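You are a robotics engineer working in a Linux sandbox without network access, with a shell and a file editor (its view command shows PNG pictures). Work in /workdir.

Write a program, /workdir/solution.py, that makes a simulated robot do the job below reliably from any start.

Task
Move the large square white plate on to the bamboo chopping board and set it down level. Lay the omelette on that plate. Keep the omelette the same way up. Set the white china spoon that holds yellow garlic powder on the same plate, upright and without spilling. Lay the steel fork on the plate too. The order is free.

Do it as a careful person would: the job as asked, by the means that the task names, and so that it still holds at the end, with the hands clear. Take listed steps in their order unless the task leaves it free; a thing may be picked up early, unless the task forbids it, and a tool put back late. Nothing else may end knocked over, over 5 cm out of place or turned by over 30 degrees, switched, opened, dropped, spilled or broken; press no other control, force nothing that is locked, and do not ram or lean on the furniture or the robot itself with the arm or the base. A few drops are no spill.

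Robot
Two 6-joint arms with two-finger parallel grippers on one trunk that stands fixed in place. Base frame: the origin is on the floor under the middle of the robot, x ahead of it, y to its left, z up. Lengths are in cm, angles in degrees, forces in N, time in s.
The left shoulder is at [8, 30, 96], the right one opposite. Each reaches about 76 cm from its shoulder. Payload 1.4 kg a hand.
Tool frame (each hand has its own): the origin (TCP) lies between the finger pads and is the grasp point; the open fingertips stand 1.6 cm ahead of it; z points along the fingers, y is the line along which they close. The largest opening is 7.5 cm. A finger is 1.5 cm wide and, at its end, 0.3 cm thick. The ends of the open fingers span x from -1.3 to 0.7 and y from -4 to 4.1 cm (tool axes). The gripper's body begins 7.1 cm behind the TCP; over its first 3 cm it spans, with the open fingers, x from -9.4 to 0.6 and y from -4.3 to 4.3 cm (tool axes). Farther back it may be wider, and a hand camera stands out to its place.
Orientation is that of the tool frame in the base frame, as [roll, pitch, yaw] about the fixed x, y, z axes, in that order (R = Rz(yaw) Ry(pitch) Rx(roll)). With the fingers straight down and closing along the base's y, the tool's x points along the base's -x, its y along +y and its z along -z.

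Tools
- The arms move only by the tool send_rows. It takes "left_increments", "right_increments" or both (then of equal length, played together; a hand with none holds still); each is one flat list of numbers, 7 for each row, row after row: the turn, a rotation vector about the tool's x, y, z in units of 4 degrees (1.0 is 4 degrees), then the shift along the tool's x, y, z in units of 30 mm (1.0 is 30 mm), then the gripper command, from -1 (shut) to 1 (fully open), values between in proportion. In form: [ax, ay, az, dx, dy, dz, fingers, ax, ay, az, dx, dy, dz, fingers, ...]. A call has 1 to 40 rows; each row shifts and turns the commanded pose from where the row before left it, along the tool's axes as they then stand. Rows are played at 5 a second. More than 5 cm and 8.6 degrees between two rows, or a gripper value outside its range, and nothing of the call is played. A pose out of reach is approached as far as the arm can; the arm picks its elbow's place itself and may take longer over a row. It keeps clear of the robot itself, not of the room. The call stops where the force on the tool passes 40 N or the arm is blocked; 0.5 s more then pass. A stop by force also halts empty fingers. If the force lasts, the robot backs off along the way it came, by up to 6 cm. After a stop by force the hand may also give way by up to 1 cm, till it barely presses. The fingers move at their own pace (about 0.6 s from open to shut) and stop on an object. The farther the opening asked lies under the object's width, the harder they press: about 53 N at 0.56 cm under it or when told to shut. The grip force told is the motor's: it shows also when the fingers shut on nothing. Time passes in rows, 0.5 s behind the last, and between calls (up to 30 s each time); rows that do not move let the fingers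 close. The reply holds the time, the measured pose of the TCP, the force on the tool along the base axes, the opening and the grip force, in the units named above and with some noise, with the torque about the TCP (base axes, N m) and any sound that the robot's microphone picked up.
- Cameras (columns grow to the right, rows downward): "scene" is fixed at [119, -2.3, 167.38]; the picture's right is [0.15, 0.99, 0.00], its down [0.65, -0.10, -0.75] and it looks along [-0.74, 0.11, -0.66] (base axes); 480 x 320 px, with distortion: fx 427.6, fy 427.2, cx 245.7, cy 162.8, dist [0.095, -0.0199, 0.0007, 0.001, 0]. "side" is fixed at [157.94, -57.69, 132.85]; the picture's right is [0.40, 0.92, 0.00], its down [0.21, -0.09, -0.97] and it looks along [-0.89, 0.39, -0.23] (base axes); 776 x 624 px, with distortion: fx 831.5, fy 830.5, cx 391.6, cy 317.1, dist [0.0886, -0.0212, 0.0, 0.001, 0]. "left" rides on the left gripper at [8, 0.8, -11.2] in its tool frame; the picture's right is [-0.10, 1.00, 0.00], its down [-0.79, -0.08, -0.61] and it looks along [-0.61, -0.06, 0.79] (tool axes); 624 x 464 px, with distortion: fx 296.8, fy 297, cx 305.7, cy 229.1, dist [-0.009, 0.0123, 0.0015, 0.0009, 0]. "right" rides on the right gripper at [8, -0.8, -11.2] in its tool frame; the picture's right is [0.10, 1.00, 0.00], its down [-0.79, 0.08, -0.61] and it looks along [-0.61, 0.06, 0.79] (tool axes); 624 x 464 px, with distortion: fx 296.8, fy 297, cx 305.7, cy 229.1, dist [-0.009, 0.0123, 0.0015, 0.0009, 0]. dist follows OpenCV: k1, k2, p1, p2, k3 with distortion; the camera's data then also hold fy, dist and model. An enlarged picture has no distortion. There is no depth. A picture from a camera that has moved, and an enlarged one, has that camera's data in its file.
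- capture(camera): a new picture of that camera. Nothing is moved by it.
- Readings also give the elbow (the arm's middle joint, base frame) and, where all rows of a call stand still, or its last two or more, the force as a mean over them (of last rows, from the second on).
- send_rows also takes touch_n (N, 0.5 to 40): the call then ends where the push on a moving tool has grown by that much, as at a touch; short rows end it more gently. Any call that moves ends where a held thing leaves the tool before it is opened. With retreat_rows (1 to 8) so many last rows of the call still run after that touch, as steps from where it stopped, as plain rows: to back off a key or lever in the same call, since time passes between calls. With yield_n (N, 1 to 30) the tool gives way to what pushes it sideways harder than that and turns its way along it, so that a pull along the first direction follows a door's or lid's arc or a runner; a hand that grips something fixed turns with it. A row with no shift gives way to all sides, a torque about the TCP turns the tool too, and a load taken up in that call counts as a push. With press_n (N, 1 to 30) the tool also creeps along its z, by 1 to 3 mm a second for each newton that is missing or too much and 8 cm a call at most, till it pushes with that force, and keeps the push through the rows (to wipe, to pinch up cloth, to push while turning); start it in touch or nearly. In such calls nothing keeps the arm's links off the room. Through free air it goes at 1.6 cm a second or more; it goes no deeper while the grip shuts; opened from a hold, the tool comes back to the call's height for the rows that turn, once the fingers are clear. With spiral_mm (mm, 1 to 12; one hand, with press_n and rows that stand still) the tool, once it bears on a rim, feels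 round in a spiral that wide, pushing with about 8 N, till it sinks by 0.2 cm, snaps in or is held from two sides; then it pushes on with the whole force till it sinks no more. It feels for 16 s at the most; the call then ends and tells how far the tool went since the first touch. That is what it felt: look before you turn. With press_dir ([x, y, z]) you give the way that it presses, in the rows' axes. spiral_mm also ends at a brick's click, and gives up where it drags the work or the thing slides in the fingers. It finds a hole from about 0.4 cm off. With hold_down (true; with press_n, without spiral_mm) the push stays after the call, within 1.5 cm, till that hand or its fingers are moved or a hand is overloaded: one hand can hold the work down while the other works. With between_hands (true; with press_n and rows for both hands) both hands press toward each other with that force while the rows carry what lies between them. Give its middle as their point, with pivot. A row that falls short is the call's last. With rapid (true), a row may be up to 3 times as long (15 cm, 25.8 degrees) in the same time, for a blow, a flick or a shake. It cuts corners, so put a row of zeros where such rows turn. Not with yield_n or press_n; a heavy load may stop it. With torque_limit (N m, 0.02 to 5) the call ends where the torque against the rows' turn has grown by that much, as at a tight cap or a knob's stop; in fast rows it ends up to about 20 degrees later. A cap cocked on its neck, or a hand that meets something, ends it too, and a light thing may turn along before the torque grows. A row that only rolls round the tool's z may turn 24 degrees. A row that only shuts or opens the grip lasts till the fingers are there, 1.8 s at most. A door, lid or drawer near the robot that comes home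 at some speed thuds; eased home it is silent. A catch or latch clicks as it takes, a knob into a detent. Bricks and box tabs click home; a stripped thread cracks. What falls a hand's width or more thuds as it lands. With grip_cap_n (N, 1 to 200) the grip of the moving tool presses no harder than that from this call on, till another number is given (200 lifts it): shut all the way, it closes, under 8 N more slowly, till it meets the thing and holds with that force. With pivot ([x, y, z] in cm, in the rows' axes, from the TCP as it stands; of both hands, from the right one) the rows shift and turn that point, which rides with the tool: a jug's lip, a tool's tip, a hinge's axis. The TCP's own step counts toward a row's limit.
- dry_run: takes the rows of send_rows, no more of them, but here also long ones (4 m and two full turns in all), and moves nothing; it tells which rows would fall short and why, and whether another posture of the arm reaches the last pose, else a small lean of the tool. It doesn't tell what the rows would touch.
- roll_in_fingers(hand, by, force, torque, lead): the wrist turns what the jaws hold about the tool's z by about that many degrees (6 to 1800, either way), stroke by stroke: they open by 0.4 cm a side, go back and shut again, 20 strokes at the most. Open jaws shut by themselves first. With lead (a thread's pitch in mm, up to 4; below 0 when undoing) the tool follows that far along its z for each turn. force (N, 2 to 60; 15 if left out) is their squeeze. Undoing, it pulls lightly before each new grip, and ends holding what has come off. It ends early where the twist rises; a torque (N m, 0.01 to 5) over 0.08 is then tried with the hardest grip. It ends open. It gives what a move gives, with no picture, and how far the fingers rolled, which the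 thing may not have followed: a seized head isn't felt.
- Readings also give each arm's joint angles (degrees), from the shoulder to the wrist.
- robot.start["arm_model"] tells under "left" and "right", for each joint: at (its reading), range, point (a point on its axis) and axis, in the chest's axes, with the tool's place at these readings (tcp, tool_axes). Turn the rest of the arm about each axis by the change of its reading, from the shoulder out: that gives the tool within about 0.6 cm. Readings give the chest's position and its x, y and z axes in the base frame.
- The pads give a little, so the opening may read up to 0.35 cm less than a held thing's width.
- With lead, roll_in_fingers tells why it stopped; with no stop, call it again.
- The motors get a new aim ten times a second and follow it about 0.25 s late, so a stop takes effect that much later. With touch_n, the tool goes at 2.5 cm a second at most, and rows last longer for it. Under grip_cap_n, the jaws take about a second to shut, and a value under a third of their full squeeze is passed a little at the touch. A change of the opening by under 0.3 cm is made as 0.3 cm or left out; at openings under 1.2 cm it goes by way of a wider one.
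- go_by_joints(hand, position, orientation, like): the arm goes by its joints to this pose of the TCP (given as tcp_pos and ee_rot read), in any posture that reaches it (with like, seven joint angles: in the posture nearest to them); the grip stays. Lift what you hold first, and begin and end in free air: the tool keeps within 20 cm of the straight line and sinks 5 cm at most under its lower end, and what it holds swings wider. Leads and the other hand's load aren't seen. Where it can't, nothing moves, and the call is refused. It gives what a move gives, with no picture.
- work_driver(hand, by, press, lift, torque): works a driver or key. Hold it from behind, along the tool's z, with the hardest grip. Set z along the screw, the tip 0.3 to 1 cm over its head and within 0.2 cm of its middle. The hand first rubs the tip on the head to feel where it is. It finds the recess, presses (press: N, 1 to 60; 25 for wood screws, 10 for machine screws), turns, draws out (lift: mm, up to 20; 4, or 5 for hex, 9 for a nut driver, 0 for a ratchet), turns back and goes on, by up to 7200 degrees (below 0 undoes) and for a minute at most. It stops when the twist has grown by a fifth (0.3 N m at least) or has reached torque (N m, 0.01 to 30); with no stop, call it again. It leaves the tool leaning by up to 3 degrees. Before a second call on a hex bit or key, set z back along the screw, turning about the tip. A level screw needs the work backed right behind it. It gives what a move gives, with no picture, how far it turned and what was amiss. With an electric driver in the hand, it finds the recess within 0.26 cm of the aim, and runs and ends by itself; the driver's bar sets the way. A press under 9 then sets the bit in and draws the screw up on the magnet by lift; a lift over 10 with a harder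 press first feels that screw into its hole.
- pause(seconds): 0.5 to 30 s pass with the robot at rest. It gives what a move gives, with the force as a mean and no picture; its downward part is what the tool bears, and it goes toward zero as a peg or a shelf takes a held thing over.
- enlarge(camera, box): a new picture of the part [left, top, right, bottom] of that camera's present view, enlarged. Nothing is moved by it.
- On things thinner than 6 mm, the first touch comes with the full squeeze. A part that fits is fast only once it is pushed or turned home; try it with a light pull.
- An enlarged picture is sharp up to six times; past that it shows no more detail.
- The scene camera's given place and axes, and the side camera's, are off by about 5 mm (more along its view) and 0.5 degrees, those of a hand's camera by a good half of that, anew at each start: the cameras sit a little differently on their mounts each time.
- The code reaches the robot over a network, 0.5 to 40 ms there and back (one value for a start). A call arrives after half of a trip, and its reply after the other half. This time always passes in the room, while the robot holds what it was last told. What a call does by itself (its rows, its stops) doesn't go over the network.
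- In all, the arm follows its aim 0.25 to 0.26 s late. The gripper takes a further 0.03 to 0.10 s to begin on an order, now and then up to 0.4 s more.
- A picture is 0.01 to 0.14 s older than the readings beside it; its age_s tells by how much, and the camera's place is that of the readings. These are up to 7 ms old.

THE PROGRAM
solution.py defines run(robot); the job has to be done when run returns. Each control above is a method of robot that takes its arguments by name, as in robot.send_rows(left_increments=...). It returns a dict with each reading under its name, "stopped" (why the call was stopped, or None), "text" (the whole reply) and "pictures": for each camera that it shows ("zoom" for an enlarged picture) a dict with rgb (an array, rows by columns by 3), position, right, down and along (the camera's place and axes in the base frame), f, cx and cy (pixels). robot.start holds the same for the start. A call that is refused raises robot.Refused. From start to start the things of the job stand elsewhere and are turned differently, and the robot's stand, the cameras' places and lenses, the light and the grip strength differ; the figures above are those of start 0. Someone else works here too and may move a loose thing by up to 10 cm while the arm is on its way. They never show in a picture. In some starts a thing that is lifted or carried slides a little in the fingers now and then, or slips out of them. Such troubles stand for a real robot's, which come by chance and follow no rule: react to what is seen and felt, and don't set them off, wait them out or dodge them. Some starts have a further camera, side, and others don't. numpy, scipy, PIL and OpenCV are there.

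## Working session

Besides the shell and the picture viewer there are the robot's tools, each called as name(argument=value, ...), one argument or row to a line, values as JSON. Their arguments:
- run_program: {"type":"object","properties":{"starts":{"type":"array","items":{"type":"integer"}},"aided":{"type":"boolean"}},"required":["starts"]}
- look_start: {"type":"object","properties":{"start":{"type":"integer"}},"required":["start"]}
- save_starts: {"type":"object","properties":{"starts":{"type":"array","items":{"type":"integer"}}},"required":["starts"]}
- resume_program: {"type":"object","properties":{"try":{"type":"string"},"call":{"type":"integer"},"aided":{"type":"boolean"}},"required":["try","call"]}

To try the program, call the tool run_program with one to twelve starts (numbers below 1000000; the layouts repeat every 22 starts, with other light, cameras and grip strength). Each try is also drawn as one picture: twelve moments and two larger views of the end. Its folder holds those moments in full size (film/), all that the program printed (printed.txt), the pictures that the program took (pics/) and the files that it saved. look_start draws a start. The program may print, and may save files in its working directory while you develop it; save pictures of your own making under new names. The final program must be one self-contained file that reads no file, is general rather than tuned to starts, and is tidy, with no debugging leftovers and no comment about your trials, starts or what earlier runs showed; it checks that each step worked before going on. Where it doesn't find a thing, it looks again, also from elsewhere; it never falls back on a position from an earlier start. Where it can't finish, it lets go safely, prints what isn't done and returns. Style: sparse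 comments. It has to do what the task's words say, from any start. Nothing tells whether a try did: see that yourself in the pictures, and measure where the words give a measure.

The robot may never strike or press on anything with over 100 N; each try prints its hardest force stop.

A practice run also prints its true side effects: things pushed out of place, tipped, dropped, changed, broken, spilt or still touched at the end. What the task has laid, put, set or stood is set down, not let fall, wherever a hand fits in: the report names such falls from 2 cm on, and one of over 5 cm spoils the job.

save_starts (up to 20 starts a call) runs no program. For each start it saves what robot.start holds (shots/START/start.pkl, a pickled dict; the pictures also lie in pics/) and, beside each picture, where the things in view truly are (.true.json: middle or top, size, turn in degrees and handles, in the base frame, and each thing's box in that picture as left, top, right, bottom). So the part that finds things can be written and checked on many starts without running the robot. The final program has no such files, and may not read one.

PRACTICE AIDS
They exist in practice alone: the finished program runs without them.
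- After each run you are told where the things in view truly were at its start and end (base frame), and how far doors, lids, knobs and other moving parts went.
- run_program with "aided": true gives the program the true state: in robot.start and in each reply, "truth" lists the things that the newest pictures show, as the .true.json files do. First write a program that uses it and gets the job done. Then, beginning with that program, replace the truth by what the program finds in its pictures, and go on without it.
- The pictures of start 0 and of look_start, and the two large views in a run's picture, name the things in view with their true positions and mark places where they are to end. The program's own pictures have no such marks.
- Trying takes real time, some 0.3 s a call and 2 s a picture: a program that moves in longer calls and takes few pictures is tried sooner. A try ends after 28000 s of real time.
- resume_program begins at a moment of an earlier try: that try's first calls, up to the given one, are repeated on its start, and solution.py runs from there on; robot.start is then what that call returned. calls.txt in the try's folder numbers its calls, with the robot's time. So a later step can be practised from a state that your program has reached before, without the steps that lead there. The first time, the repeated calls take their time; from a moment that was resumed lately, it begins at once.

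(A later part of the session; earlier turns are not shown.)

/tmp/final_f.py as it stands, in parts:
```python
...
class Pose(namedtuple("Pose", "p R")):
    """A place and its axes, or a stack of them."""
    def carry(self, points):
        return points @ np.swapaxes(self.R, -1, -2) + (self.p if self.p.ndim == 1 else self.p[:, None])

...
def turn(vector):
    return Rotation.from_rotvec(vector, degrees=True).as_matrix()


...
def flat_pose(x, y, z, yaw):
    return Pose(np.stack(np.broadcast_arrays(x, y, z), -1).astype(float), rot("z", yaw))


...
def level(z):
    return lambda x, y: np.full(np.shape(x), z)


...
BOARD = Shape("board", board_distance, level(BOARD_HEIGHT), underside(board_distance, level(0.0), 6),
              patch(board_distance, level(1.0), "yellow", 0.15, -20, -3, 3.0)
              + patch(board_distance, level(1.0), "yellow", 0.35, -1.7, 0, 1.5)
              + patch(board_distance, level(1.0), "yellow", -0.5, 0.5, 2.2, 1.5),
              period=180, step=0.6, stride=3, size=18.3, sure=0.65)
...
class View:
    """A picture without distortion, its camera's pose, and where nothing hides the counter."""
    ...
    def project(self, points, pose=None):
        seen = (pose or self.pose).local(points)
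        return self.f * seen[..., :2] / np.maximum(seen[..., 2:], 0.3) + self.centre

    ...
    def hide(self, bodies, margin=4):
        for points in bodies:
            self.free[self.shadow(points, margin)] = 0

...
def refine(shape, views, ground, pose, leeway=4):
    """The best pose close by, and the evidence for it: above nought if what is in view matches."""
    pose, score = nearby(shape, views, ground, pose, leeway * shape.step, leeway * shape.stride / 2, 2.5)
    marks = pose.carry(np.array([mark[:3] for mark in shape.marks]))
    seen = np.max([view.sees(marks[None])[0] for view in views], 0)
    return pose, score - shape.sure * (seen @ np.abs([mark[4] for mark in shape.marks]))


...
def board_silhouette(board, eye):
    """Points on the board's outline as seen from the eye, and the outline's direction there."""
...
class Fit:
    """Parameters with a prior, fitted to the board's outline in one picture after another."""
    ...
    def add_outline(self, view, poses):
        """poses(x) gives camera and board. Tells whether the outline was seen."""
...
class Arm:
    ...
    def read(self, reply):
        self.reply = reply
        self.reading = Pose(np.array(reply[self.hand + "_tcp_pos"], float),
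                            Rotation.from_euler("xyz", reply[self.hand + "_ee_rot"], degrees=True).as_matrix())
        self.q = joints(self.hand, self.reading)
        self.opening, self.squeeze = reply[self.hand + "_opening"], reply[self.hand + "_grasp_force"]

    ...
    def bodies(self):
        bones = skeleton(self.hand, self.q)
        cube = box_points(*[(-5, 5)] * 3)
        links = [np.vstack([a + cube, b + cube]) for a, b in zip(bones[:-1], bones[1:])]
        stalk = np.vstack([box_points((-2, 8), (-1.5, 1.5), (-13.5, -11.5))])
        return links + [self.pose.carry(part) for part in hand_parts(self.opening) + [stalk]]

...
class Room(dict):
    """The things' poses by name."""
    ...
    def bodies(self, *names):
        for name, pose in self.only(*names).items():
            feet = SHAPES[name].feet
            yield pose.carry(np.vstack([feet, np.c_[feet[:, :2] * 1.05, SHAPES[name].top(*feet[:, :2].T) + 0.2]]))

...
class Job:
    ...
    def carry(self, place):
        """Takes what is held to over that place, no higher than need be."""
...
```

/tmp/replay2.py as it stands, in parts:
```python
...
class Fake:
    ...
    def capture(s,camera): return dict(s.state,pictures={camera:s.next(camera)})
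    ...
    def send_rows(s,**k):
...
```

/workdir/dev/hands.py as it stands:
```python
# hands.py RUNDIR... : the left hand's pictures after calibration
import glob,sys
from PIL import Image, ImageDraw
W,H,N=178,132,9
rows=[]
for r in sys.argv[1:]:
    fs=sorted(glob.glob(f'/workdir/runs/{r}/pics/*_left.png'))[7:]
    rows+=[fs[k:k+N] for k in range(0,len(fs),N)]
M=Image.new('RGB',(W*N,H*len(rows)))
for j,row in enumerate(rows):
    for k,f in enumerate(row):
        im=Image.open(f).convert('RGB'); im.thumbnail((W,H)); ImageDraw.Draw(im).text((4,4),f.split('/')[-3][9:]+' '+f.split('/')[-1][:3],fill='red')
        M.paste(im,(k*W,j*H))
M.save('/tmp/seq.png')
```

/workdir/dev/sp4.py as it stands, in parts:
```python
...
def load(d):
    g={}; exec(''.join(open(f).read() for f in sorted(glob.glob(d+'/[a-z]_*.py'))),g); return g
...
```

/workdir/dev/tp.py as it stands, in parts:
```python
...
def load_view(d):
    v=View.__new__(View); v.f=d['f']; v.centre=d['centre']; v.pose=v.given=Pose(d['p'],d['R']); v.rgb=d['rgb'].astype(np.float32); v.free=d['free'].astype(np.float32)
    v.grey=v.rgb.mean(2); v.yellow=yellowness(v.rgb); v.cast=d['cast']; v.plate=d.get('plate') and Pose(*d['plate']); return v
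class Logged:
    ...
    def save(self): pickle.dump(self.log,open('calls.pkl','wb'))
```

run_program(
  starts=[7321,48207,91564,130013,274858,356101,419777,583246,660392,748915,832470,965538],
)

```text
start 7321: the program ran to its end; ended at 300 s after 164 calls; force stops 0; side effects: none; picture: runs/083_start7321/film.png
truly, at the start (base frame, cm): square dinner plate middle [55.0, -7.0, 93.1], turned -90.0 degrees; chopping board top [55.7, 15.5, 91.7], turned 0.0 degrees; omelette middle [51.5, 38.0, 91.0]; china garlic spoon middle [56.2, 46.8, 91.4], turned -156.0 degrees; fork middle [42.8, 50.3, 91.1], turned -95.0 degrees; kitchen scale tare button middle [44.4, -12.5, 91.9], slid to -0.0 (shut 0.0, open 0.2); bamboo chopping board middle [54.0, 18.0, 90.9], turned 0.0 degrees; kitchen scale middle [53.0, -7.0, 90.9], turned -90.0 degrees; top right island drawer middle [62.7, -13.0, 77.9], slid to 0.0 (shut 0.0, open 47.5); island cupboard door middle [42.9, 44.9, 51.0], turned to 0.0 degrees (shut 0.0, open 108.0); second right island drawer middle [62.7, -13.0, 63.5], slid to 0.0 (shut 0.0, open 47.5)
truly, at the end (base frame, cm): square dinner plate middle [54.2, 17.0, 93.0], turned -90.0 degrees; chopping board top [55.7, 15.5, 91.7], turned 0.0 degrees; omelette middle [52.2, 13.0, 93.6]; china garlic spoon middle [57.1, 21.1, 93.9], turned 164.0 degrees; fork middle [53.8, 18.3, 94.2], turned 168.0 degrees; bamboo chopping board middle [54.0, 18.0, 90.9], turned 0.0 degrees
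truly, parts that move: kitchen scale tare button slides from 0 (shut) to 2 (open) mm: -0 at the start, -0 to -0 on the way, -0 at the end; top right island drawer slides from 0 (shut) to 475 (open) mm: 0 at the start, 0 to 0 on the way, 0 at the end; island cupboard door turns from 0 (shut) to 108 (open) degrees: 0 at the start, 0 to 0 on the way, 0 at the end; second right island drawer slides from 0 (shut) to 475 (open) mm: 0 at the start, 0 to 0 on the way, 0 at the end

start 48207: the program ran to its end; ended at 302 s after 160 calls; force stops 0; side effects: none; picture: runs/083_start48207/film.png
truly, at the start (base frame, cm): square dinner plate middle [50.0, -12.0, 93.1], turned -90.0 degrees; chopping board top [50.7, 10.5, 91.7], turned 0.0 degrees; omelette middle [46.5, 33.0, 91.0]; china garlic spoon middle [48.3, 41.4, 91.4], turned 47.0 degrees; fork middle [35.0, 41.0, 91.1], turned -90.0 degrees; bamboo chopping board middle [49.0, 13.0, 90.9], turned 0.0 degrees; kitchen scale tare button middle [39.4, -17.5, 91.9], slid to -0.0 (shut 0.0, open 0.2); kitchen scale middle [48.0, -12.0, 90.9], turned -90.0 degrees
truly, at the end (base frame, cm): square dinner plate middle [49.5, 11.3, 93.0], turned -92.0 degrees; chopping board top [50.7, 10.5, 91.7], turned 0.0 degrees; omelette middle [47.0, 7.6, 93.5]; china garlic spoon middle [50.3, 16.3, 93.9], turned -25.0 degrees; fork middle [50.2, 11.6, 94.1], turned 155.0 degrees; kitchen scale tare button middle [39.4, -17.5, 91.9], slid to -0.0 (shut 0.0, open 0.2); bamboo chopping board middle [49.0, 13.0, 90.9], turned 0.0 degrees
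truly, parts that move: kitchen scale tare button slides from 0 (shut) to 2 (open) mm: -0 at the start, -0 to -0 on the way, -0 at the end; top right island drawer slides from 0 (shut) to 475 (open) mm: 0 at the start, 0 to 0 on the way, 0 at the end; second right island drawer slides from 0 (shut) to 475 (open) mm: 0 at the start, 0 to 0 on the way, 0 at the end; island cupboard door turns from 0 (shut) to 108 (open) degrees: 0 at the start, 0 to 0 on the way, 0 at the end

start 91564: the program ran to its end; ended at 297 s after 159 calls; force stops 0; side effects: none; picture: runs/083_start91564/film.png
truly, at the start (base frame, cm): square dinner plate middle [50.0, -12.0, 93.1], turned -90.0 degrees; chopping board top [50.7, 10.5, 91.7], turned 0.0 degrees; omelette middle [46.5, 33.0, 91.0]; china garlic spoon middle [57.9, 30.4, 91.4], turned 100.0 degrees; fork middle [35.4, 42.6, 91.1], turned 83.0 degrees; bamboo chopping board middle [49.0, 13.0, 90.9], turned 0.0 degrees; kitchen scale tare button middle [39.4, -17.5, 91.9], slid to -0.0 (shut 0.0, open 0.2); kitchen scale middle [48.0, -12.0, 90.9], turned -90.0 degrees
truly, at the end (base frame, cm): square dinner plate middle [50.0, 11.6, 93.0], turned -91.0 degrees; chopping board top [50.7, 10.5, 91.7], turned 0.0 degrees; omelette middle [47.2, 7.8, 93.6]; china garlic spoon middle [52.9, 14.8, 93.9], turned 157.0 degrees; fork middle [50.2, 11.8, 94.1], turned -22.0 degrees; kitchen scale tare button middle [39.4, -17.5, 91.9], slid to -0.0 (shut 0.0, open 0.2); bamboo chopping board middle [49.0, 13.0, 90.9], turned 0.0 degrees
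truly, parts that move: kitchen scale tare button slides from 0 (shut) to 2 (open) mm: -0 at the start, -0 to -0 on the way, -0 at the end; top right island drawer slides from 0 (shut) to 475 (open) mm: 0 at the start, 0 to 0 on the way, 0 at the end; second right island drawer slides from 0 (shut) to 475 (open) mm: 0 at the start, 0 to 0 on the way, 0 at the end; island cupboard door turns from 0 (shut) to 108 (open) degrees: 0 at the start, 0 to 0 on the way, 0 at the end

start 130013: the program ran to its end; ended at 301 s after 161 calls; force stops 0; side effects: none; picture: runs/083_start130013/film.png
truly, at the start (base frame, cm): square dinner plate middle [50.0, -12.0, 93.1], turned -90.0 degrees; chopping board top [50.7, 10.5, 91.7], turned 0.0 degrees; omelette middle [46.5, 33.0, 91.0]; china garlic spoon middle [56.9, 41.3, 91.4], turned 45.0 degrees; fork middle [41.1, 46.8, 91.1], turned 69.0 degrees; bamboo chopping board middle [49.0, 13.0, 90.9], turned 0.0 degrees; kitchen scale tare button middle [39.4, -17.5, 91.9], slid to -0.0 (shut 0.0, open 0.2); kitchen scale middle [48.0, -12.0, 90.9], turned -90.0 degrees
truly, at the end (base frame, cm): square dinner plate middle [49.0, 11.7, 93.0], turned -90.0 degrees; chopping board top [50.7, 10.5, 91.7], turned 0.0 degrees; omelette middle [47.4, 8.1, 93.5]; china garlic spoon middle [49.0, 17.1, 93.9], turned -23.0 degrees; fork middle [49.4, 12.6, 94.1], turned -22.0 degrees; kitchen scale tare button middle [39.4, -17.5, 91.9], slid to -0.0 (shut 0.0, open 0.2); bamboo chopping board middle [49.0, 13.0, 90.9], turned 0.0 degrees
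truly, parts that move: kitchen scale tare button slides from 0 (shut) to 2 (open) mm: -0 at the start, -0 to -0 on the way, -0 at the end; top right island drawer slides from 0 (shut) to 475 (open) mm: 0 at the start, 0 to 0 on the way, 0 at the end; second right island drawer slides from 0 (shut) to 475 (open) mm: 0 at the start, 0 to 0 on the way, 0 at the end; island cupboard door turns from 0 (shut) to 108 (open) degrees: 0 at the start, 0 to 0 on the way, 0 at the end

start 274858: the program ran to its end; ended at 287 s after 157 calls; force stops 0; side effects: none; picture: runs/083_start274858/film.png
truly, at the start (base frame, cm): square dinner plate middle [50.0, -22.0, 93.1], turned -90.0 degrees; chopping board top [50.7, 0.5, 91.7], turned 0.0 degrees; omelette middle [46.5, 23.0, 91.0]; china garlic spoon middle [56.9, 20.2, 91.4], turned -170.0 degrees; fork middle [43.2, 34.4, 91.1], turned 64.0 degrees; kitchen scale tare button middle [39.4, -27.5, 91.9], slid to -0.0 (shut 0.0, open 0.2); bamboo chopping board middle [49.0, 3.0, 90.9], turned 0.0 degrees; kitchen scale middle [48.0, -22.0, 90.9], turned -90.0 degrees
truly, at the end (base frame, cm): square dinner plate middle [48.9, 1.6, 93.0], turned -75.0 degrees; chopping board top [50.7, 0.5, 91.7], turned 0.0 degrees; omelette middle [47.4, -2.3, 93.5]; china garlic spoon middle [52.6, 4.8, 93.9], turned 149.0 degrees; fork middle [49.5, 1.9, 94.2], turned -22.0 degrees; kitchen scale tare button middle [39.4, -27.5, 91.9], slid to -0.0 (shut 0.0, open 0.2); kitchen scale middle [48.0, -22.0, 90.9], turned -90.0 degrees
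truly, parts that move: kitchen scale tare button slides from 0 (shut) to 2 (open) mm: -0 at the start, -0 to -0 on the way, -0 at the end; top right island drawer slides from 0 (shut) to 475 (open) mm: 0 at the start, 0 to 0 on the way, 0 at the end; second right island drawer slides from 0 (shut) to 475 (open) mm: 0 at the start, 0 to 0 on the way, 0 at the end

start 356101: the program ran to its end; ended at 312 s after 165 calls; force stops 0; side effects: none; picture: runs/083_start356101/film.png
truly, at the start (base frame, cm): square dinner plate middle [50.0, -12.0, 93.1], turned -90.0 degrees; chopping board top [50.7, 10.5, 91.7], turned 0.0 degrees; omelette middle [46.5, 33.0, 91.0]; china garlic spoon middle [56.4, 43.0, 91.4], turned 178.0 degrees; fork middle [42.7, 47.6, 91.1], turned -74.0 degrees; bamboo chopping board middle [49.0, 13.0, 90.9], turned 0.0 degrees; kitchen scale tare button middle [39.4, -17.5, 91.9], slid to -0.0 (shut 0.0, open 0.2); kitchen scale middle [48.0, -12.0, 90.9], turned -90.0 degrees
truly, at the end (base frame, cm): square dinner plate middle [49.1, 11.7, 93.0], turned -91.0 degrees; chopping board top [50.7, 10.5, 91.7], turned 0.0 degrees; omelette middle [48.1, 7.4, 93.5]; china garlic spoon middle [52.2, 15.7, 93.9], turned 158.0 degrees; fork middle [49.5, 12.7, 94.2], turned 157.0 degrees; bamboo chopping board middle [49.0, 13.0, 90.9], turned 0.0 degrees; kitchen scale middle [48.0, -12.0, 90.9], turned -90.0 degrees
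truly, parts that move: kitchen scale tare button slides from 0 (shut) to 2 (open) mm: -0 at the start, -0 to -0 on the way, -0 at the end; top right island drawer slides from 0 (shut) to 475 (open) mm: 0 at the start, 0 to 0 on the way, 0 at the end; second right island drawer slides from 0 (shut) to 475 (open) mm: 0 at the start, 0 to 0 on the way, 0 at the end; island cupboard door turns from 0 (shut) to 108 (open) degrees: 0 at the start, 0 to 0 on the way, 0 at the end

start 419777: the program ran to its end; ended at 367 s after 283 calls; force stops 0; side effects: none; picture: runs/083_start419777/film.png
truly, at the start (base frame, cm): square dinner plate middle [55.0, -7.0, 93.1], turned -90.0 degrees; chopping board top [55.7, 15.5, 91.7], turned 0.0 degrees; omelette middle [51.5, 38.0, 91.0]; china garlic spoon middle [56.2, 46.8, 91.4], turned -156.0 degrees; fork middle [42.8, 50.3, 91.1], turned -95.0 degrees; kitchen scale tare button middle [44.4, -12.5, 91.9], slid to -0.0 (shut 0.0, open 0.2); bamboo chopping board middle [54.0, 18.0, 90.9], turned 0.0 degrees; kitchen scale middle [53.0, -7.0, 90.9], turned -90.0 degrees; top right island drawer middle [62.7, -13.0, 77.9], slid to 0.0 (shut 0.0, open 47.5); island cupboard door middle [42.9, 44.9, 51.0], turned to 0.0 degrees (shut 0.0, open 108.0); second right island drawer middle [62.7, -13.0, 63.5], slid to 0.0 (shut 0.0, open 47.5)
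truly, at the end (base frame, cm): square dinner plate middle [55.0, -7.0, 93.1], turned -90.0 degrees; chopping board top [55.7, 15.5, 91.7], turned 0.0 degrees; omelette middle [51.5, 38.0, 91.0]; china garlic spoon middle [56.2, 46.8, 91.4], turned -156.0 degrees; fork middle [42.8, 50.3, 91.1], turned -95.0 degrees; bamboo chopping board middle [54.0, 18.0, 90.9], turned 0.0 degrees
truly, parts that move: kitchen scale tare button slides from 0 (shut) to 2 (open) mm: -0 at the start, -0 to -0 on the way, -0 at the end; top right island drawer slides from 0 (shut) to 475 (open) mm: 0 at the start, 0 to 0 on the way, 0 at the end; island cupboard door turns from 0 (shut) to 108 (open) degrees: 0 at the start, 0 to 0 on the way, 0 at the end; second right island drawer slides from 0 (shut) to 475 (open) mm: 0 at the start, 0 to 0 on the way, 0 at the end
Not done: the plate is not on the board; the omelette is not on the plate; the fork is not on the plate; the garlic spoon is not on the plate (the plate is not to be found)

start 583246: the program ran to its end; ended at 350 s after 216 calls; force stops 0; side effects: none; picture: runs/083_start583246/film.png
truly, at the start (base frame, cm): square dinner plate middle [55.0, -7.0, 93.1], turned -90.0 degrees; chopping board top [55.7, 15.5, 91.7], turned 0.0 degrees; omelette middle [51.5, 38.0, 91.0]; china garlic spoon middle [61.9, 47.1, 91.4], turned 97.0 degrees; fork middle [46.0, 55.9, 91.1], turned -74.0 degrees; kitchen scale tare button middle [44.4, -12.5, 91.9], slid to -0.0 (shut 0.0, open 0.2); bamboo chopping board middle [54.0, 18.0, 90.9], turned 0.0 degrees; kitchen scale middle [53.0, -7.0, 90.9], turned -90.0 degrees; top right island drawer middle [62.7, -13.0, 77.9], slid to 0.0 (shut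 0.0, open 47.5); island cupboard door middle [42.9, 44.9, 51.0], turned to 0.0 degrees (shut 0.0, open 108.0); second right island drawer middle [62.7, -13.0, 63.5], slid to 0.0 (shut 0.0, open 47.5)
truly, at the end (base frame, cm): square dinner plate middle [53.9, 16.5, 93.0], turned -90.0 degrees; chopping board top [55.7, 15.5, 91.7], turned 0.0 degrees; omelette middle [51.8, 12.3, 93.6]; china garlic spoon middle [65.9, 49.6, 91.4], turned 4.0 degrees; fork middle [53.6, 17.0, 94.1], turned -15.0 degrees; bamboo chopping board middle [54.0, 18.0, 90.9], turned 0.0 degrees; kitchen scale tare button middle [44.4, -12.5, 91.9], slid to -0.0 (shut 0.0, open 0.2)
truly, parts that move: kitchen scale tare button slides from 0 (shut) to 2 (open) mm: -0 at the start, -0 to -0 on the way, -0 at the end; top right island drawer slides from 0 (shut) to 475 (open) mm: 0 at the start, 0 to 0 on the way, 0 at the end; island cupboard door turns from 0 (shut) to 108 (open) degrees: 0 at the start, 0 to 0 on the way, 0 at the end; second right island drawer slides from 0 (shut) to 475 (open) mm: 0 at the start, 0 to 0 on the way, 0 at the end
Not done: the garlic spoon is not on the plate (the spoon is not to be found, or cannot be taken)

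start 660392: the program ran to its end; ended at 296 s after 158 calls; force stops 0; side effects: none; picture: runs/083_start660392/film.png
truly, at the start (base frame, cm): square dinner plate middle [50.0, -12.0, 93.1], turned -90.0 degrees; chopping board top [50.7, 10.5, 91.7], turned 0.0 degrees; omelette middle [46.5, 33.0, 91.0]; china garlic spoon middle [58.0, 32.1, 91.4], turned -93.0 degrees; fork middle [37.9, 46.8, 91.1], turned -90.0 degrees; bamboo chopping board middle [49.0, 13.0, 90.9], turned 0.0 degrees; kitchen scale tare button middle [39.4, -17.5, 91.9], slid to -0.0 (shut 0.0, open 0.2); kitchen scale middle [48.0, -12.0, 90.9], turned -90.0 degrees
truly, at the end (base frame, cm): square dinner plate middle [49.2, 11.5, 93.0], turned -90.0 degrees; chopping board top [50.7, 10.5, 91.7], turned 0.0 degrees; omelette middle [46.5, 7.7, 93.6]; china garlic spoon middle [52.3, 15.2, 93.9], turned 157.0 degrees; fork middle [50.0, 11.7, 94.0], turned 155.0 degrees; kitchen scale tare button middle [39.4, -17.5, 91.9], slid to -0.0 (shut 0.0, open 0.2); bamboo chopping board middle [49.0, 13.0, 90.9], turned 0.0 degrees; kitchen scale middle [48.0, -12.0, 90.9], turned -90.0 degrees
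truly, parts that move: kitchen scale tare button slides from 0 (shut) to 2 (open) mm: -0 at the start, -0 to -0 on the way, -0 at the end; top right island drawer slides from 0 (shut) to 475 (open) mm: 0 at the start, 0 to 0 on the way, 0 at the end; second right island drawer slides from 0 (shut) to 475 (open) mm: 0 at the start, 0 to 0 on the way, 0 at the end; island cupboard door turns from 0 (shut) to 108 (open) degrees: 0 at the start, 0 to 0 on the way, 0 at the end

start 748915: the program ran to its end; ended at 288 s after 161 calls; force stops 0; side effects: none; picture: runs/083_start748915/film.png
truly, at the start (base frame, cm): square dinner plate middle [50.0, -12.0, 93.1], turned -90.0 degrees; chopping board top [50.7, 10.5, 91.7], turned 0.0 degrees; omelette middle [46.5, 33.0, 91.0]; china garlic spoon middle [50.6, 43.3, 91.4], turned -153.0 degrees; fork middle [37.2, 40.0, 91.1], turned -97.0 degrees; bamboo chopping board middle [49.0, 13.0, 90.9], turned 0.0 degrees; kitchen scale tare button middle [39.4, -17.5, 91.9], slid to -0.0 (shut 0.0, open 0.2); kitchen scale middle [48.0, -12.0, 90.9], turned -90.0 degrees
truly, at the end (base frame, cm): square dinner plate middle [49.3, 11.9, 93.0], turned -90.0 degrees; chopping board top [50.7, 10.5, 91.7], turned 0.0 degrees; omelette middle [48.1, 7.4, 93.6]; china garlic spoon middle [52.1, 15.5, 93.9], turned 157.0 degrees; fork middle [49.8, 12.1, 94.1], turned 156.0 degrees; kitchen scale tare button middle [39.4, -17.5, 91.9], slid to -0.0 (shut 0.0, open 0.2); bamboo chopping board middle [49.0, 13.0, 90.9], turned 0.0 degrees; kitchen scale middle [48.0, -12.0, 90.9], turned -90.0 degrees
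truly, parts that move: kitchen scale tare button slides from 0 (shut) to 2 (open) mm: -0 at the start, -0 to -0 on the way, -0 at the end; top right island drawer slides from 0 (shut) to 475 (open) mm: 0 at the start, 0 to 0 on the way, 0 at the end; second right island drawer slides from 0 (shut) to 475 (open) mm: 0 at the start, 0 to 0 on the way, 0 at the end; island cupboard door turns from 0 (shut) to 108 (open) degrees: 0 at the start, 0 to 0 on the way, 0 at the end

start 832470: the program ran to its end; ended at 294 s after 162 calls; force stops 0; side effects: none; picture: runs/083_start832470/film.png
truly, at the start (base frame, cm): square dinner plate middle [50.0, -22.0, 93.1], turned -90.0 degrees; chopping board top [50.7, 0.5, 91.7], turned 0.0 degrees; omelette middle [46.5, 23.0, 91.0]; china garlic spoon middle [56.9, 20.2, 91.4], turned -170.0 degrees; fork middle [43.2, 34.4, 91.1], turned 64.0 degrees; kitchen scale tare button middle [39.4, -27.5, 91.9], slid to -0.0 (shut 0.0, open 0.2); bamboo chopping board middle [49.0, 3.0, 90.9], turned 0.0 degrees; kitchen scale middle [48.0, -22.0, 90.9], turned -90.0 degrees
truly, at the end (base frame, cm): square dinner plate middle [48.8, 1.6, 93.0], turned -75.0 degrees; chopping board top [50.7, 0.5, 91.7], turned 0.0 degrees; omelette middle [45.8, -1.2, 93.5]; china garlic spoon middle [52.9, 5.1, 93.9], turned 147.0 degrees; fork middle [48.8, 2.4, 94.0], turned -37.0 degrees; kitchen scale tare button middle [39.4, -27.5, 91.9], slid to -0.0 (shut 0.0, open 0.2); kitchen scale middle [48.0, -22.0, 90.9], turned -90.0 degrees
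truly, parts that move: kitchen scale tare button slides from 0 (shut) to 2 (open) mm: -0 at the start, -0 to -0 on the way, -0 at the end; top right island drawer slides from 0 (shut) to 475 (open) mm: 0 at the start, 0 to 0 on the way, 0 at the end; second right island drawer slides from 0 (shut) to 475 (open) mm: 0 at the start, 0 to 0 on the way, 0 at the end; island cupboard door turns from 0 (shut) to 108 (open) degrees: 0 at the start, 0 to 0 on the way, 0 at the end

start 965538: the program ran to its end; ended at 300 s after 160 calls; force stops 0; side effects: none; picture: runs/083_start965538/film.png
truly, at the start (base frame, cm): square dinner plate middle [50.0, -12.0, 93.1], turned -90.0 degrees; chopping board top [50.7, 10.5, 91.7], turned 0.0 degrees; omelette middle [46.5, 33.0, 91.0]; china garlic spoon middle [54.1, 41.5, 91.4], turned 93.0 degrees; fork middle [38.3, 38.6, 91.1], turned -132.0 degrees; bamboo chopping board middle [49.0, 13.0, 90.9], turned 0.0 degrees; kitchen scale tare button middle [39.4, -17.5, 91.9], slid to -0.0 (shut 0.0, open 0.2); kitchen scale middle [48.0, -12.0, 90.9], turned -90.0 degrees
truly, at the end (base frame, cm): square dinner plate middle [48.6, 11.3, 93.0], turned -91.0 degrees; chopping board top [50.7, 10.5, 91.7], turned 0.0 degrees; omelette middle [46.3, 7.7, 93.5]; china garlic spoon middle [49.8, 16.6, 93.9], turned -34.0 degrees; fork middle [49.1, 12.1, 94.1], turned 155.0 degrees; bamboo chopping board middle [49.0, 13.0, 90.9], turned 0.0 degrees; kitchen scale middle [48.0, -12.0, 90.9], turned -90.0 degrees
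truly, parts that move: kitchen scale tare button slides from 0 (shut) to 2 (open) mm: -0 at the start, -0 to -0 on the way, -0 at the end; top right island drawer slides from 0 (shut) to 475 (open) mm: 0 at the start, 0 to 0 on the way, 0 at the end; second right island drawer slides from 0 (shut) to 475 (open) mm: 0 at the start, 0 to 0 on the way, 0 at the end; island cupboard door turns from 0 (shut) to 108 (open) degrees: 0 at the start, 0 to 0 on the way, 0 at the end
```

```bash
cd /workdir && python3 - <<'E'
from PIL import Image, ImageDraw
import glob
r='083_start419777'
fs=sorted(glob.glob(f'runs/{r}/pics/*.png'))
print(len(fs),[f.split('/')[-1][:-4] for f in fs[:44]])
sel=[f for f in fs if 'scene' in f][:1]+[f for f in fs if 'zoom' in f][:1]+[f for f in fs if 'zoom' in f][4:6]+[f for f in fs if 'left' in f][7:15]
W=Image.new('RGB',(1600,900))
for k,f in enumerate(sel):
    im=Image.open(f).convert('RGB'); im.thumbnail((400,300)); ImageDraw.Draw(im).text((4,4),f.split('/')[-1],fill='red'); W.paste(im,(k%4*400,k//4*300))
W.save('/tmp/a.png')
E
python3 dev/hands.py 083_start583246
```

```text
122 ['000_left', '000_right', '000_scene', '000_side', '008_zoom', '009_zoom', '014_left', '018_left', '022_left', '025_left', '029_left', '033_left', '034_zoom', '037_zoom', '038_zoom', '040_zoom', '041_zoom', '045_left', '048_left', '052_left', '055_zoom', '057_zoom', '058_zoom', '062_left', '065_left', '069_left', '072_zoom', '074_zoom', '075_zoom', '079_left', '082_left', '085_left', '089_zoom', '091_zoom', '092_zoom', '096_left', '099_left', '102_left', '106_zoom', '107_zoom', '108_zoom', '112_left', '115_left', '118_left']
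```

View /tmp/a.png

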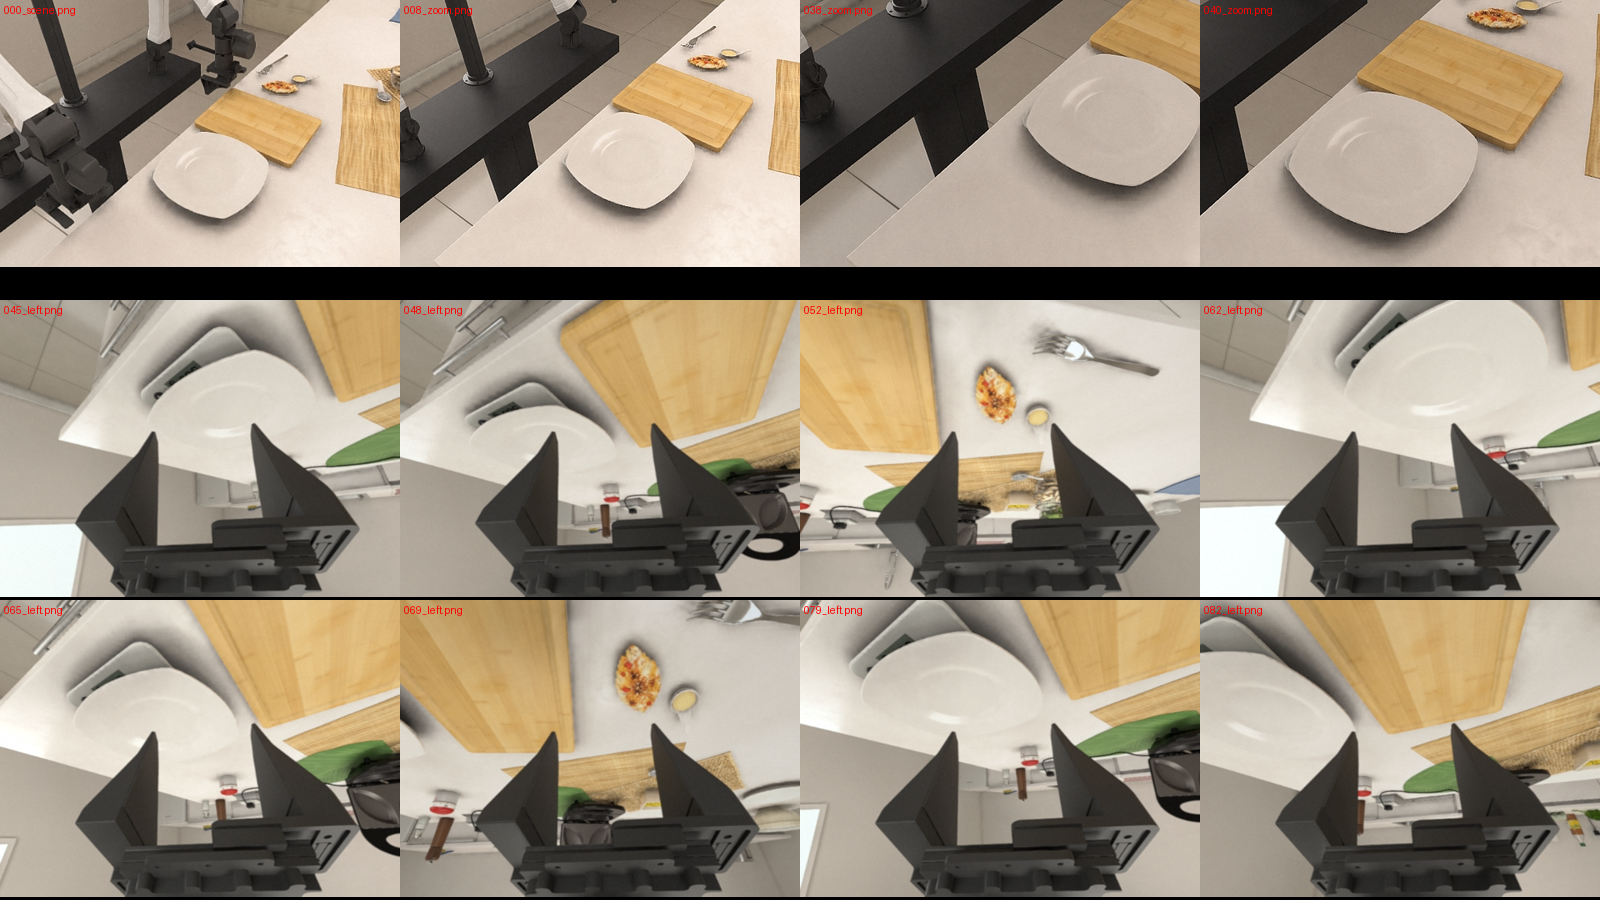

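View /tmp/seq.png

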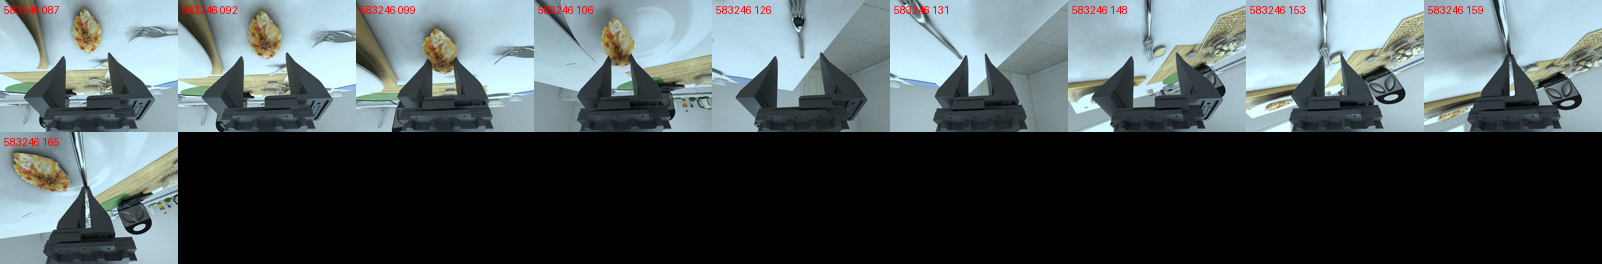

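save_starts(
  starts=[419777,583246],
)

```text
shots/419777: start.pkl, pics/000_scene.true.json, pics/000_right.true.json, pics/000_left.true.json, pics/000_side.true.json
shots/583246: start.pkl, pics/000_scene.true.json, pics/000_right.true.json, pics/000_left.true.json, pics/000_side.true.json
```

```bash
cd /workdir && timeout 200 python3 dev/replay.py 083_start419777 419777 > /tmp/rep.txt 2>&1; grep -h "find\|!!\|calibrate\|END" trace.txt /tmp/rep.txt | cut -c1-170 | head -14; cp /tmp/views.pkl /tmp/views_419777.pkl
python3 - <<'E'
from PIL import Image, ImageDraw
import glob
r='083_start583246'
fs=[f for f in sorted(glob.glob(f'runs/{r}/pics/*.png')) if 126<=int(f.split('/')[-1][:3])<=182]
print([f.split('/')[-1][:-4] for f in fs])
z=[f for f in fs if f.split('/')[-1][:3] in('127','132','149','154','160','153','159')]+[fs[-2]]
W=Image.new('RGB',(1600,600))
for k,f in enumerate(z):
    im=Image.open(f).convert('RGB'); im.thumbnail((400,300)); ImageDraw.Draw(im).text((4,4),f.split('/')[-1],fill='red'); W.paste(im,(k%4*400,k//4*300))
W.save('/tmp/a.png')
E
```

```text
#7 find board 1v (53.04 22.00 90.00 y0) score 0.16
#7 find plate 1v (54.80 -5.75 91.80 y-3) score 0.09
#28 calibrate left [ 0.03  0.02  0.69 -1.2  -0.22 -0.43 -1.53  3.87 -0.18 -0.15 -1.14  0.29 -0.48  0.21  0.22  0.09 -0.02] [0.49, 0.27, 0.24, 0.21, 0.39, 0.15, 3.42] t=0.
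#31 find plate 1v (55.00 -5.75 91.80 y-2) score 0.14
#34 find plate 3v (55.05 -5.65 91.80 y89) score 0.08
#45 find plate 6v (54.95 -5.75 91.80 y88) score -0.06
#45 look_round . !! Lost the plate is not to be found
#48 find plate 3v (54.95 -6.65 91.80 y82) score 0.06
#59 find plate 6v (54.95 -5.65 91.80 y89) score -0.08
#59 look_round . !! Lost the plate is not to be found
#62 find plate 3v (54.85 -5.65 91.80 y86) score 0.07
#73 find plate 6v (54.75 -7.60 91.80 y77) score -0.06
#73 look_round . !! Lost the plate is not to be found
#76 find plate 3v (54.85 -6.35 91.80 y82) score 0.07
['126_left', '127_zoom', '131_left', '132_zoom', '139_zoom', '140_zoom', '141_zoom', '142_zoom', '143_zoom', '148_left', '149_zoom', '153_left', '154_zoom', '159_left', '160_zoom', '165_left', '166_zoom', '176_zoom', '177_zoom', '178_zoom', '179_zoom', '180_zoom', '181_zoom']grep: trace.txt: No such file or directory
```

View /tmp/a.png

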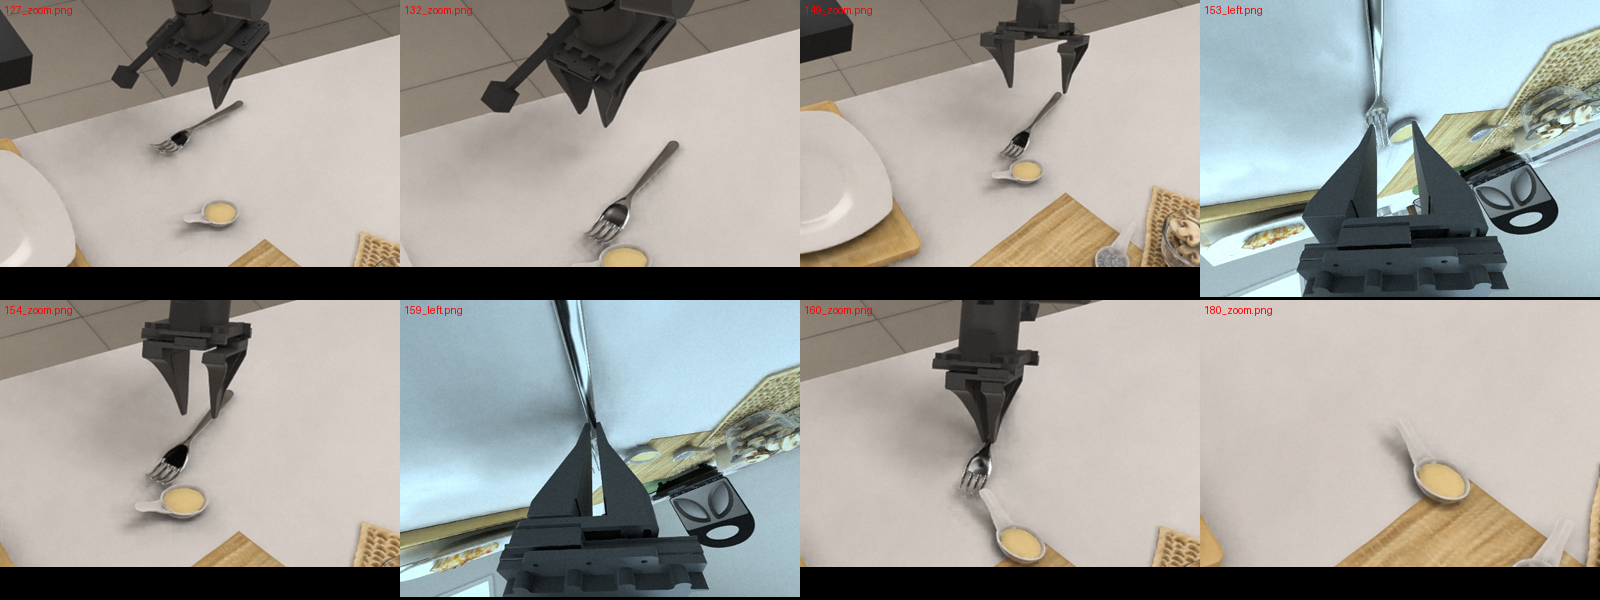

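```bash
cd /workdir && cat > /tmp/v1.py <<'E'
import glob,pickle,sys
src=''.join(open(f).read() for f in sorted(glob.glob('/workdir/src/[a-z]_*.py')))
exec(src+open('/workdir/dev/tp.py').read())
from PIL import Image, ImageDraw
D=pickle.load(open('/tmp/views_419777.pkl','rb'))
f=D['finds'][0]; v=load_view(D['views'][f['ids'][0]])
print('cast',v.cast)
im=Image.fromarray((v.rgb*(0.5+0.5*v.free[...,None])).astype(np.uint8)).resize((960,640)); d=ImageDraw.Draw(im)
for pose,c in ((Pose(*f['pose']),'red'),(flat_pose(54,18,90,0),'blue')):
    pts=v.project(pose.carry(board_silhouette(pose,v.pose.p)[0]))*2+0.5
    d.line([tuple(p) for p in pts],fill=c)
    print(c,refine(BOARD,[v],level(90.),pose,0))
y=np.clip((v.yellow-v.cast-0.07)/0.04,-1,1)
W=Image.new('RGB',(1600,640)); W.paste(im,(0,0)); W.paste(Image.fromarray(((y+1)*127).astype(np.uint8)).resize((640,427)),(960,0)); W.save('/tmp/a.png')
E
python3 /tmp/v1.py; grep -n "capture" runs/083_start583246/calls.txt | sed -n 11,20p | tr '\n' ';'; sed -n 118,132p runs/083_start583246/calls.txt | tr '\n' ';'
```

```text
cast 0.027291417
red (Pose(p=array([53.04, 22.  , 90.  ]), R=array([[1., 0., 0.],
       [0., 1., 0.],
       [0., 0., 1.]])), np.float64(0.15669707059860238))
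blue (Pose(p=array([54., 18., 90.]), R=array([[1., 0., 0.],
       [0., 1., 0.],
       [0., 0., 1.]])), np.float64(-0.35782753825187674))
104:104 177.9 s capture;108:108 187.6 s capture;123:123 213.9 s capture;127:127 226.3 s capture;132:132 238.2 s capture;137:137 256.6 s capture;118 205.4 s enlarge;119 205.8 s enlarge;120 208.9 s send_rows;121 210.0 s dry_run;122 213.9 s send_rows;123 213.9 s capture;124 213.9 s enlarge;125 224.8 s send_rows;126 226.3 s send_rows;127 226.3 s capture;128 226.4 s enlarge;129 234.0 s send_rows;130 235.3 s send_rows;131 238.2 s send_rows;132 238.2 s capture;
```

View /tmp/a.png

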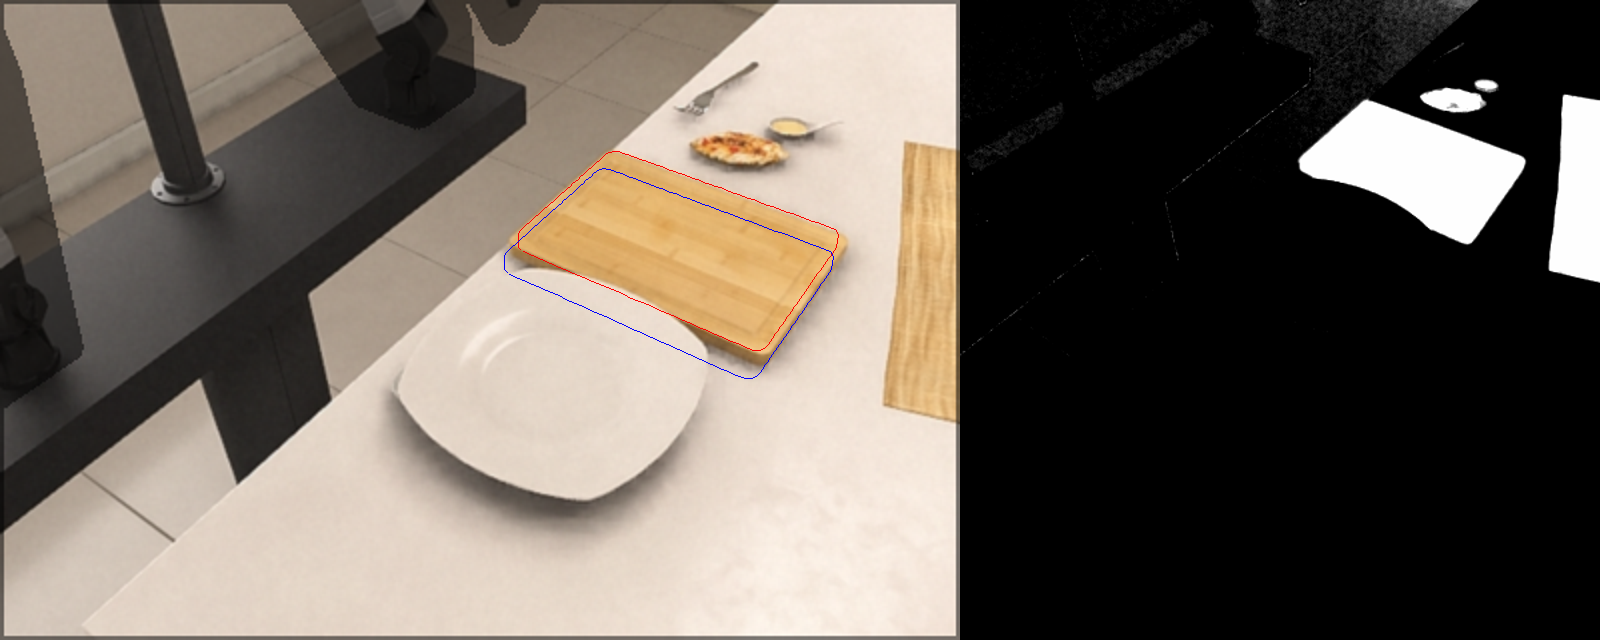

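```bash
cd /workdir && cat runs/083_start419777/pics/000_scene.json | tr -d ' \n'; echo; cat runs/083_start419777/pics/008_zoom.json | tr -d ' \n'; echo; cat > /tmp/v2.py <<'E'
import glob,pickle,sys,json
src=''.join(open(f).read() for f in sorted(glob.glob('/workdir/src/[a-z]_*.py')))
exec(src+open('/workdir/dev/tp.py').read())
from PIL import Image, ImageDraw
def pic(f):
    d=json.load(open(f[:-4]+'.json')); d['rgb']=np.array(Image.open(f).convert('RGB')); return d
for f in ('000_scene','008_zoom','009_zoom'):
    v=View(pic(f'/workdir/runs/083_start419777/pics/{f}.png'))
    room=Room(plate=flat_pose(55,-7,91.8,0)); v.hide(room.bodies('plate'),12)
    def poses(x): return Pose(v.given.p+v.given.R@x[:3],v.given.R@turn(x[3:6])),flat_pose(54,18,90,0)
    fit=Fit([0]*6,[2,2,6,1.5,1.5,1]); print(f,fit.add_outline(v,poses),fit.x,np.sqrt(np.diag(fit.cov)),[np.median(np.abs(t(fit.x))) for t in fit.terms])
E
python3 /tmp/v2.py
cat > solution.py <<'E'
def run(robot):
    s=robot.start
    print(s['left_tcp_pos'],s['left_ee_rot'],s['left_opening'])
    def show(tag):
        r=robot.capture(camera='scene')
        print(tag,[(t['name'][-5:],t['centre'],t['yaw'],t['tilt']) for t in r['truth'] if t['name'] in('fork','china garlic spoon')])
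    show('before')
    s=robot.send_rows(left_increments=[0,0,0,0,0,0,-1]*7,grip_cap_n=30); print(s['left_opening'],s['left_grasp_force'])
    show('after')
E
```

```text
{"position":[87.06,-55.94,157.11],"right":[0.8275,0.5615,0.0],"down":[0.3668,-0.5405,-0.7572],"along":[-0.4252,0.6265,-0.6532],"f":427.6,"cx":245.7,"cy":162.8,"fy":427.2,"dist":[0.095,-0.0199,0.0007,0.001,0],"model":"radial","age_s":0.029}
{"position":[87.06,-55.94,157.11],"right":[0.8275,0.5615,0.0],"down":[0.3668,-0.5405,-0.7572],"along":[-0.4252,0.6265,-0.6532],"f":479.5,"cx":268.4,"cy":139.6,"age_s":0.014}
000_scene True [-0.13  0.72  1.73 -0.6  -0.32 -0.07] [1.3  1.13 0.7  0.6  0.68 0.51] [np.float64(0.0874335650346147)]
008_zoom True [-0.04  0.47  1.84 -0.72 -0.34 -0.03] [1.22 1.04 0.63 0.56 0.64 0.47] [np.float64(0.08835570120350528)]
009_zoom True [ 0.07  0.28  1.83 -0.8  -0.45 -0.03] [0.72 0.61 0.31 0.33 0.38 0.22] [np.float64(0.09129330170409086)]
```

resume_program(
  try="083_start583246",
  call=130,
  aided=true,
)

```text
start 583246: the program ran to its end; ended at 238 s after 3 calls; force stops 0; side effects: fork is still touched; picture: runs/085_start583246/film.png
truly, at the start (base frame, cm): square dinner plate middle [55.0, -7.0, 93.1], turned -90.0 degrees; chopping board top [55.7, 15.5, 91.7], turned 0.0 degrees; omelette middle [51.5, 38.0, 91.0]; china garlic spoon middle [61.9, 47.1, 91.4], turned 97.0 degrees; fork middle [46.0, 55.9, 91.1], turned -74.0 degrees; kitchen scale tare button middle [44.4, -12.5, 91.9], slid to -0.0 (shut 0.0, open 0.2); bamboo chopping board middle [54.0, 18.0, 90.9], turned 0.0 degrees; kitchen scale middle [53.0, -7.0, 90.9], turned -90.0 degrees; top right island drawer middle [62.7, -13.0, 77.9], slid to 0.0 (shut 0.0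, open 47.5); island cupboard door middle [42.9, 44.9, 51.0], turned to 0.0 degrees (shut 0.0, open 108.0); second right island drawer middle [62.7, -13.0, 63.5], slid to 0.0 (shut 0.0, open 47.5)
truly, at the end (base frame, cm): square dinner plate middle [53.9, 16.5, 93.0], turned -90.0 degrees; chopping board top [55.7, 15.5, 91.7], turned 0.0 degrees; omelette middle [51.8, 12.3, 93.6]; china garlic spoon middle [65.9, 49.6, 91.4], turned 4.0 degrees; fork middle [54.4, 55.5, 91.1], turned -48.0 degrees; china salt spoon middle [78.5, 51.9, 91.6], turned -57.0 degrees; mushroom slice middle [80.4, 59.8, 94.8], turned 162.0 degrees; mushroom slice middle [80.6, 60.6, 93.0], turned 90.0 degrees; mushroom slice middle [80.9, 58.6, 95.5], turned -180.0 degrees; mushroom slice middle [80.8, 61.9, 95.3], turned -144.0 degrees; mushroom slice middle [81.7, 58.4, 96.2], turned -27.0 degrees; mushroom slice middle [81.6, 60.4, 94.7], turned 99.0 degrees; mushroom slice middle [82.0, 61.7, 94.0], turned 5.0 degrees; mushroom slice middle [81.6, 62.5, 95.9], turned 174.0 degrees; glass mushroom bowl middle [82.7, 60.1, 93.0], turned -90.0 degrees; mushroom slice middle [83.4, 57.9, 95.2], turned -15.0 degrees
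truly, parts that move: kitchen scale tare button slides from 0 (shut) to 2 (open) mm: -0 at the start, -0 to -0 on the way, -0 at the end; top right island drawer slides from 0 (shut) to 475 (open) mm: 0 at the start, 0 to 0 on the way, 0 at the end; island cupboard door turns from 0 (shut) to 108 (open) degrees: 0 at the start, 0 to 0 on the way, 0 at the end; second right island drawer slides from 0 (shut) to 475 (open) mm: 0 at the start, 0 to 0 on the way, 0 at the end
[54.35, 54.98, 92.26] [158.9, 24.4, 117.8] 2.87
before [('spoon', [62.3, 47.1, 91.4], 94.0, 0), ('fork', [54.3, 55.5, 91.1], -60.0, 0)]
0.56 33.0
after [('spoon', [65.9, 49.6, 91.4], 4.0, 5), ('fork', [54.4, 55.5, 91.1], -48.0, 0)]
```

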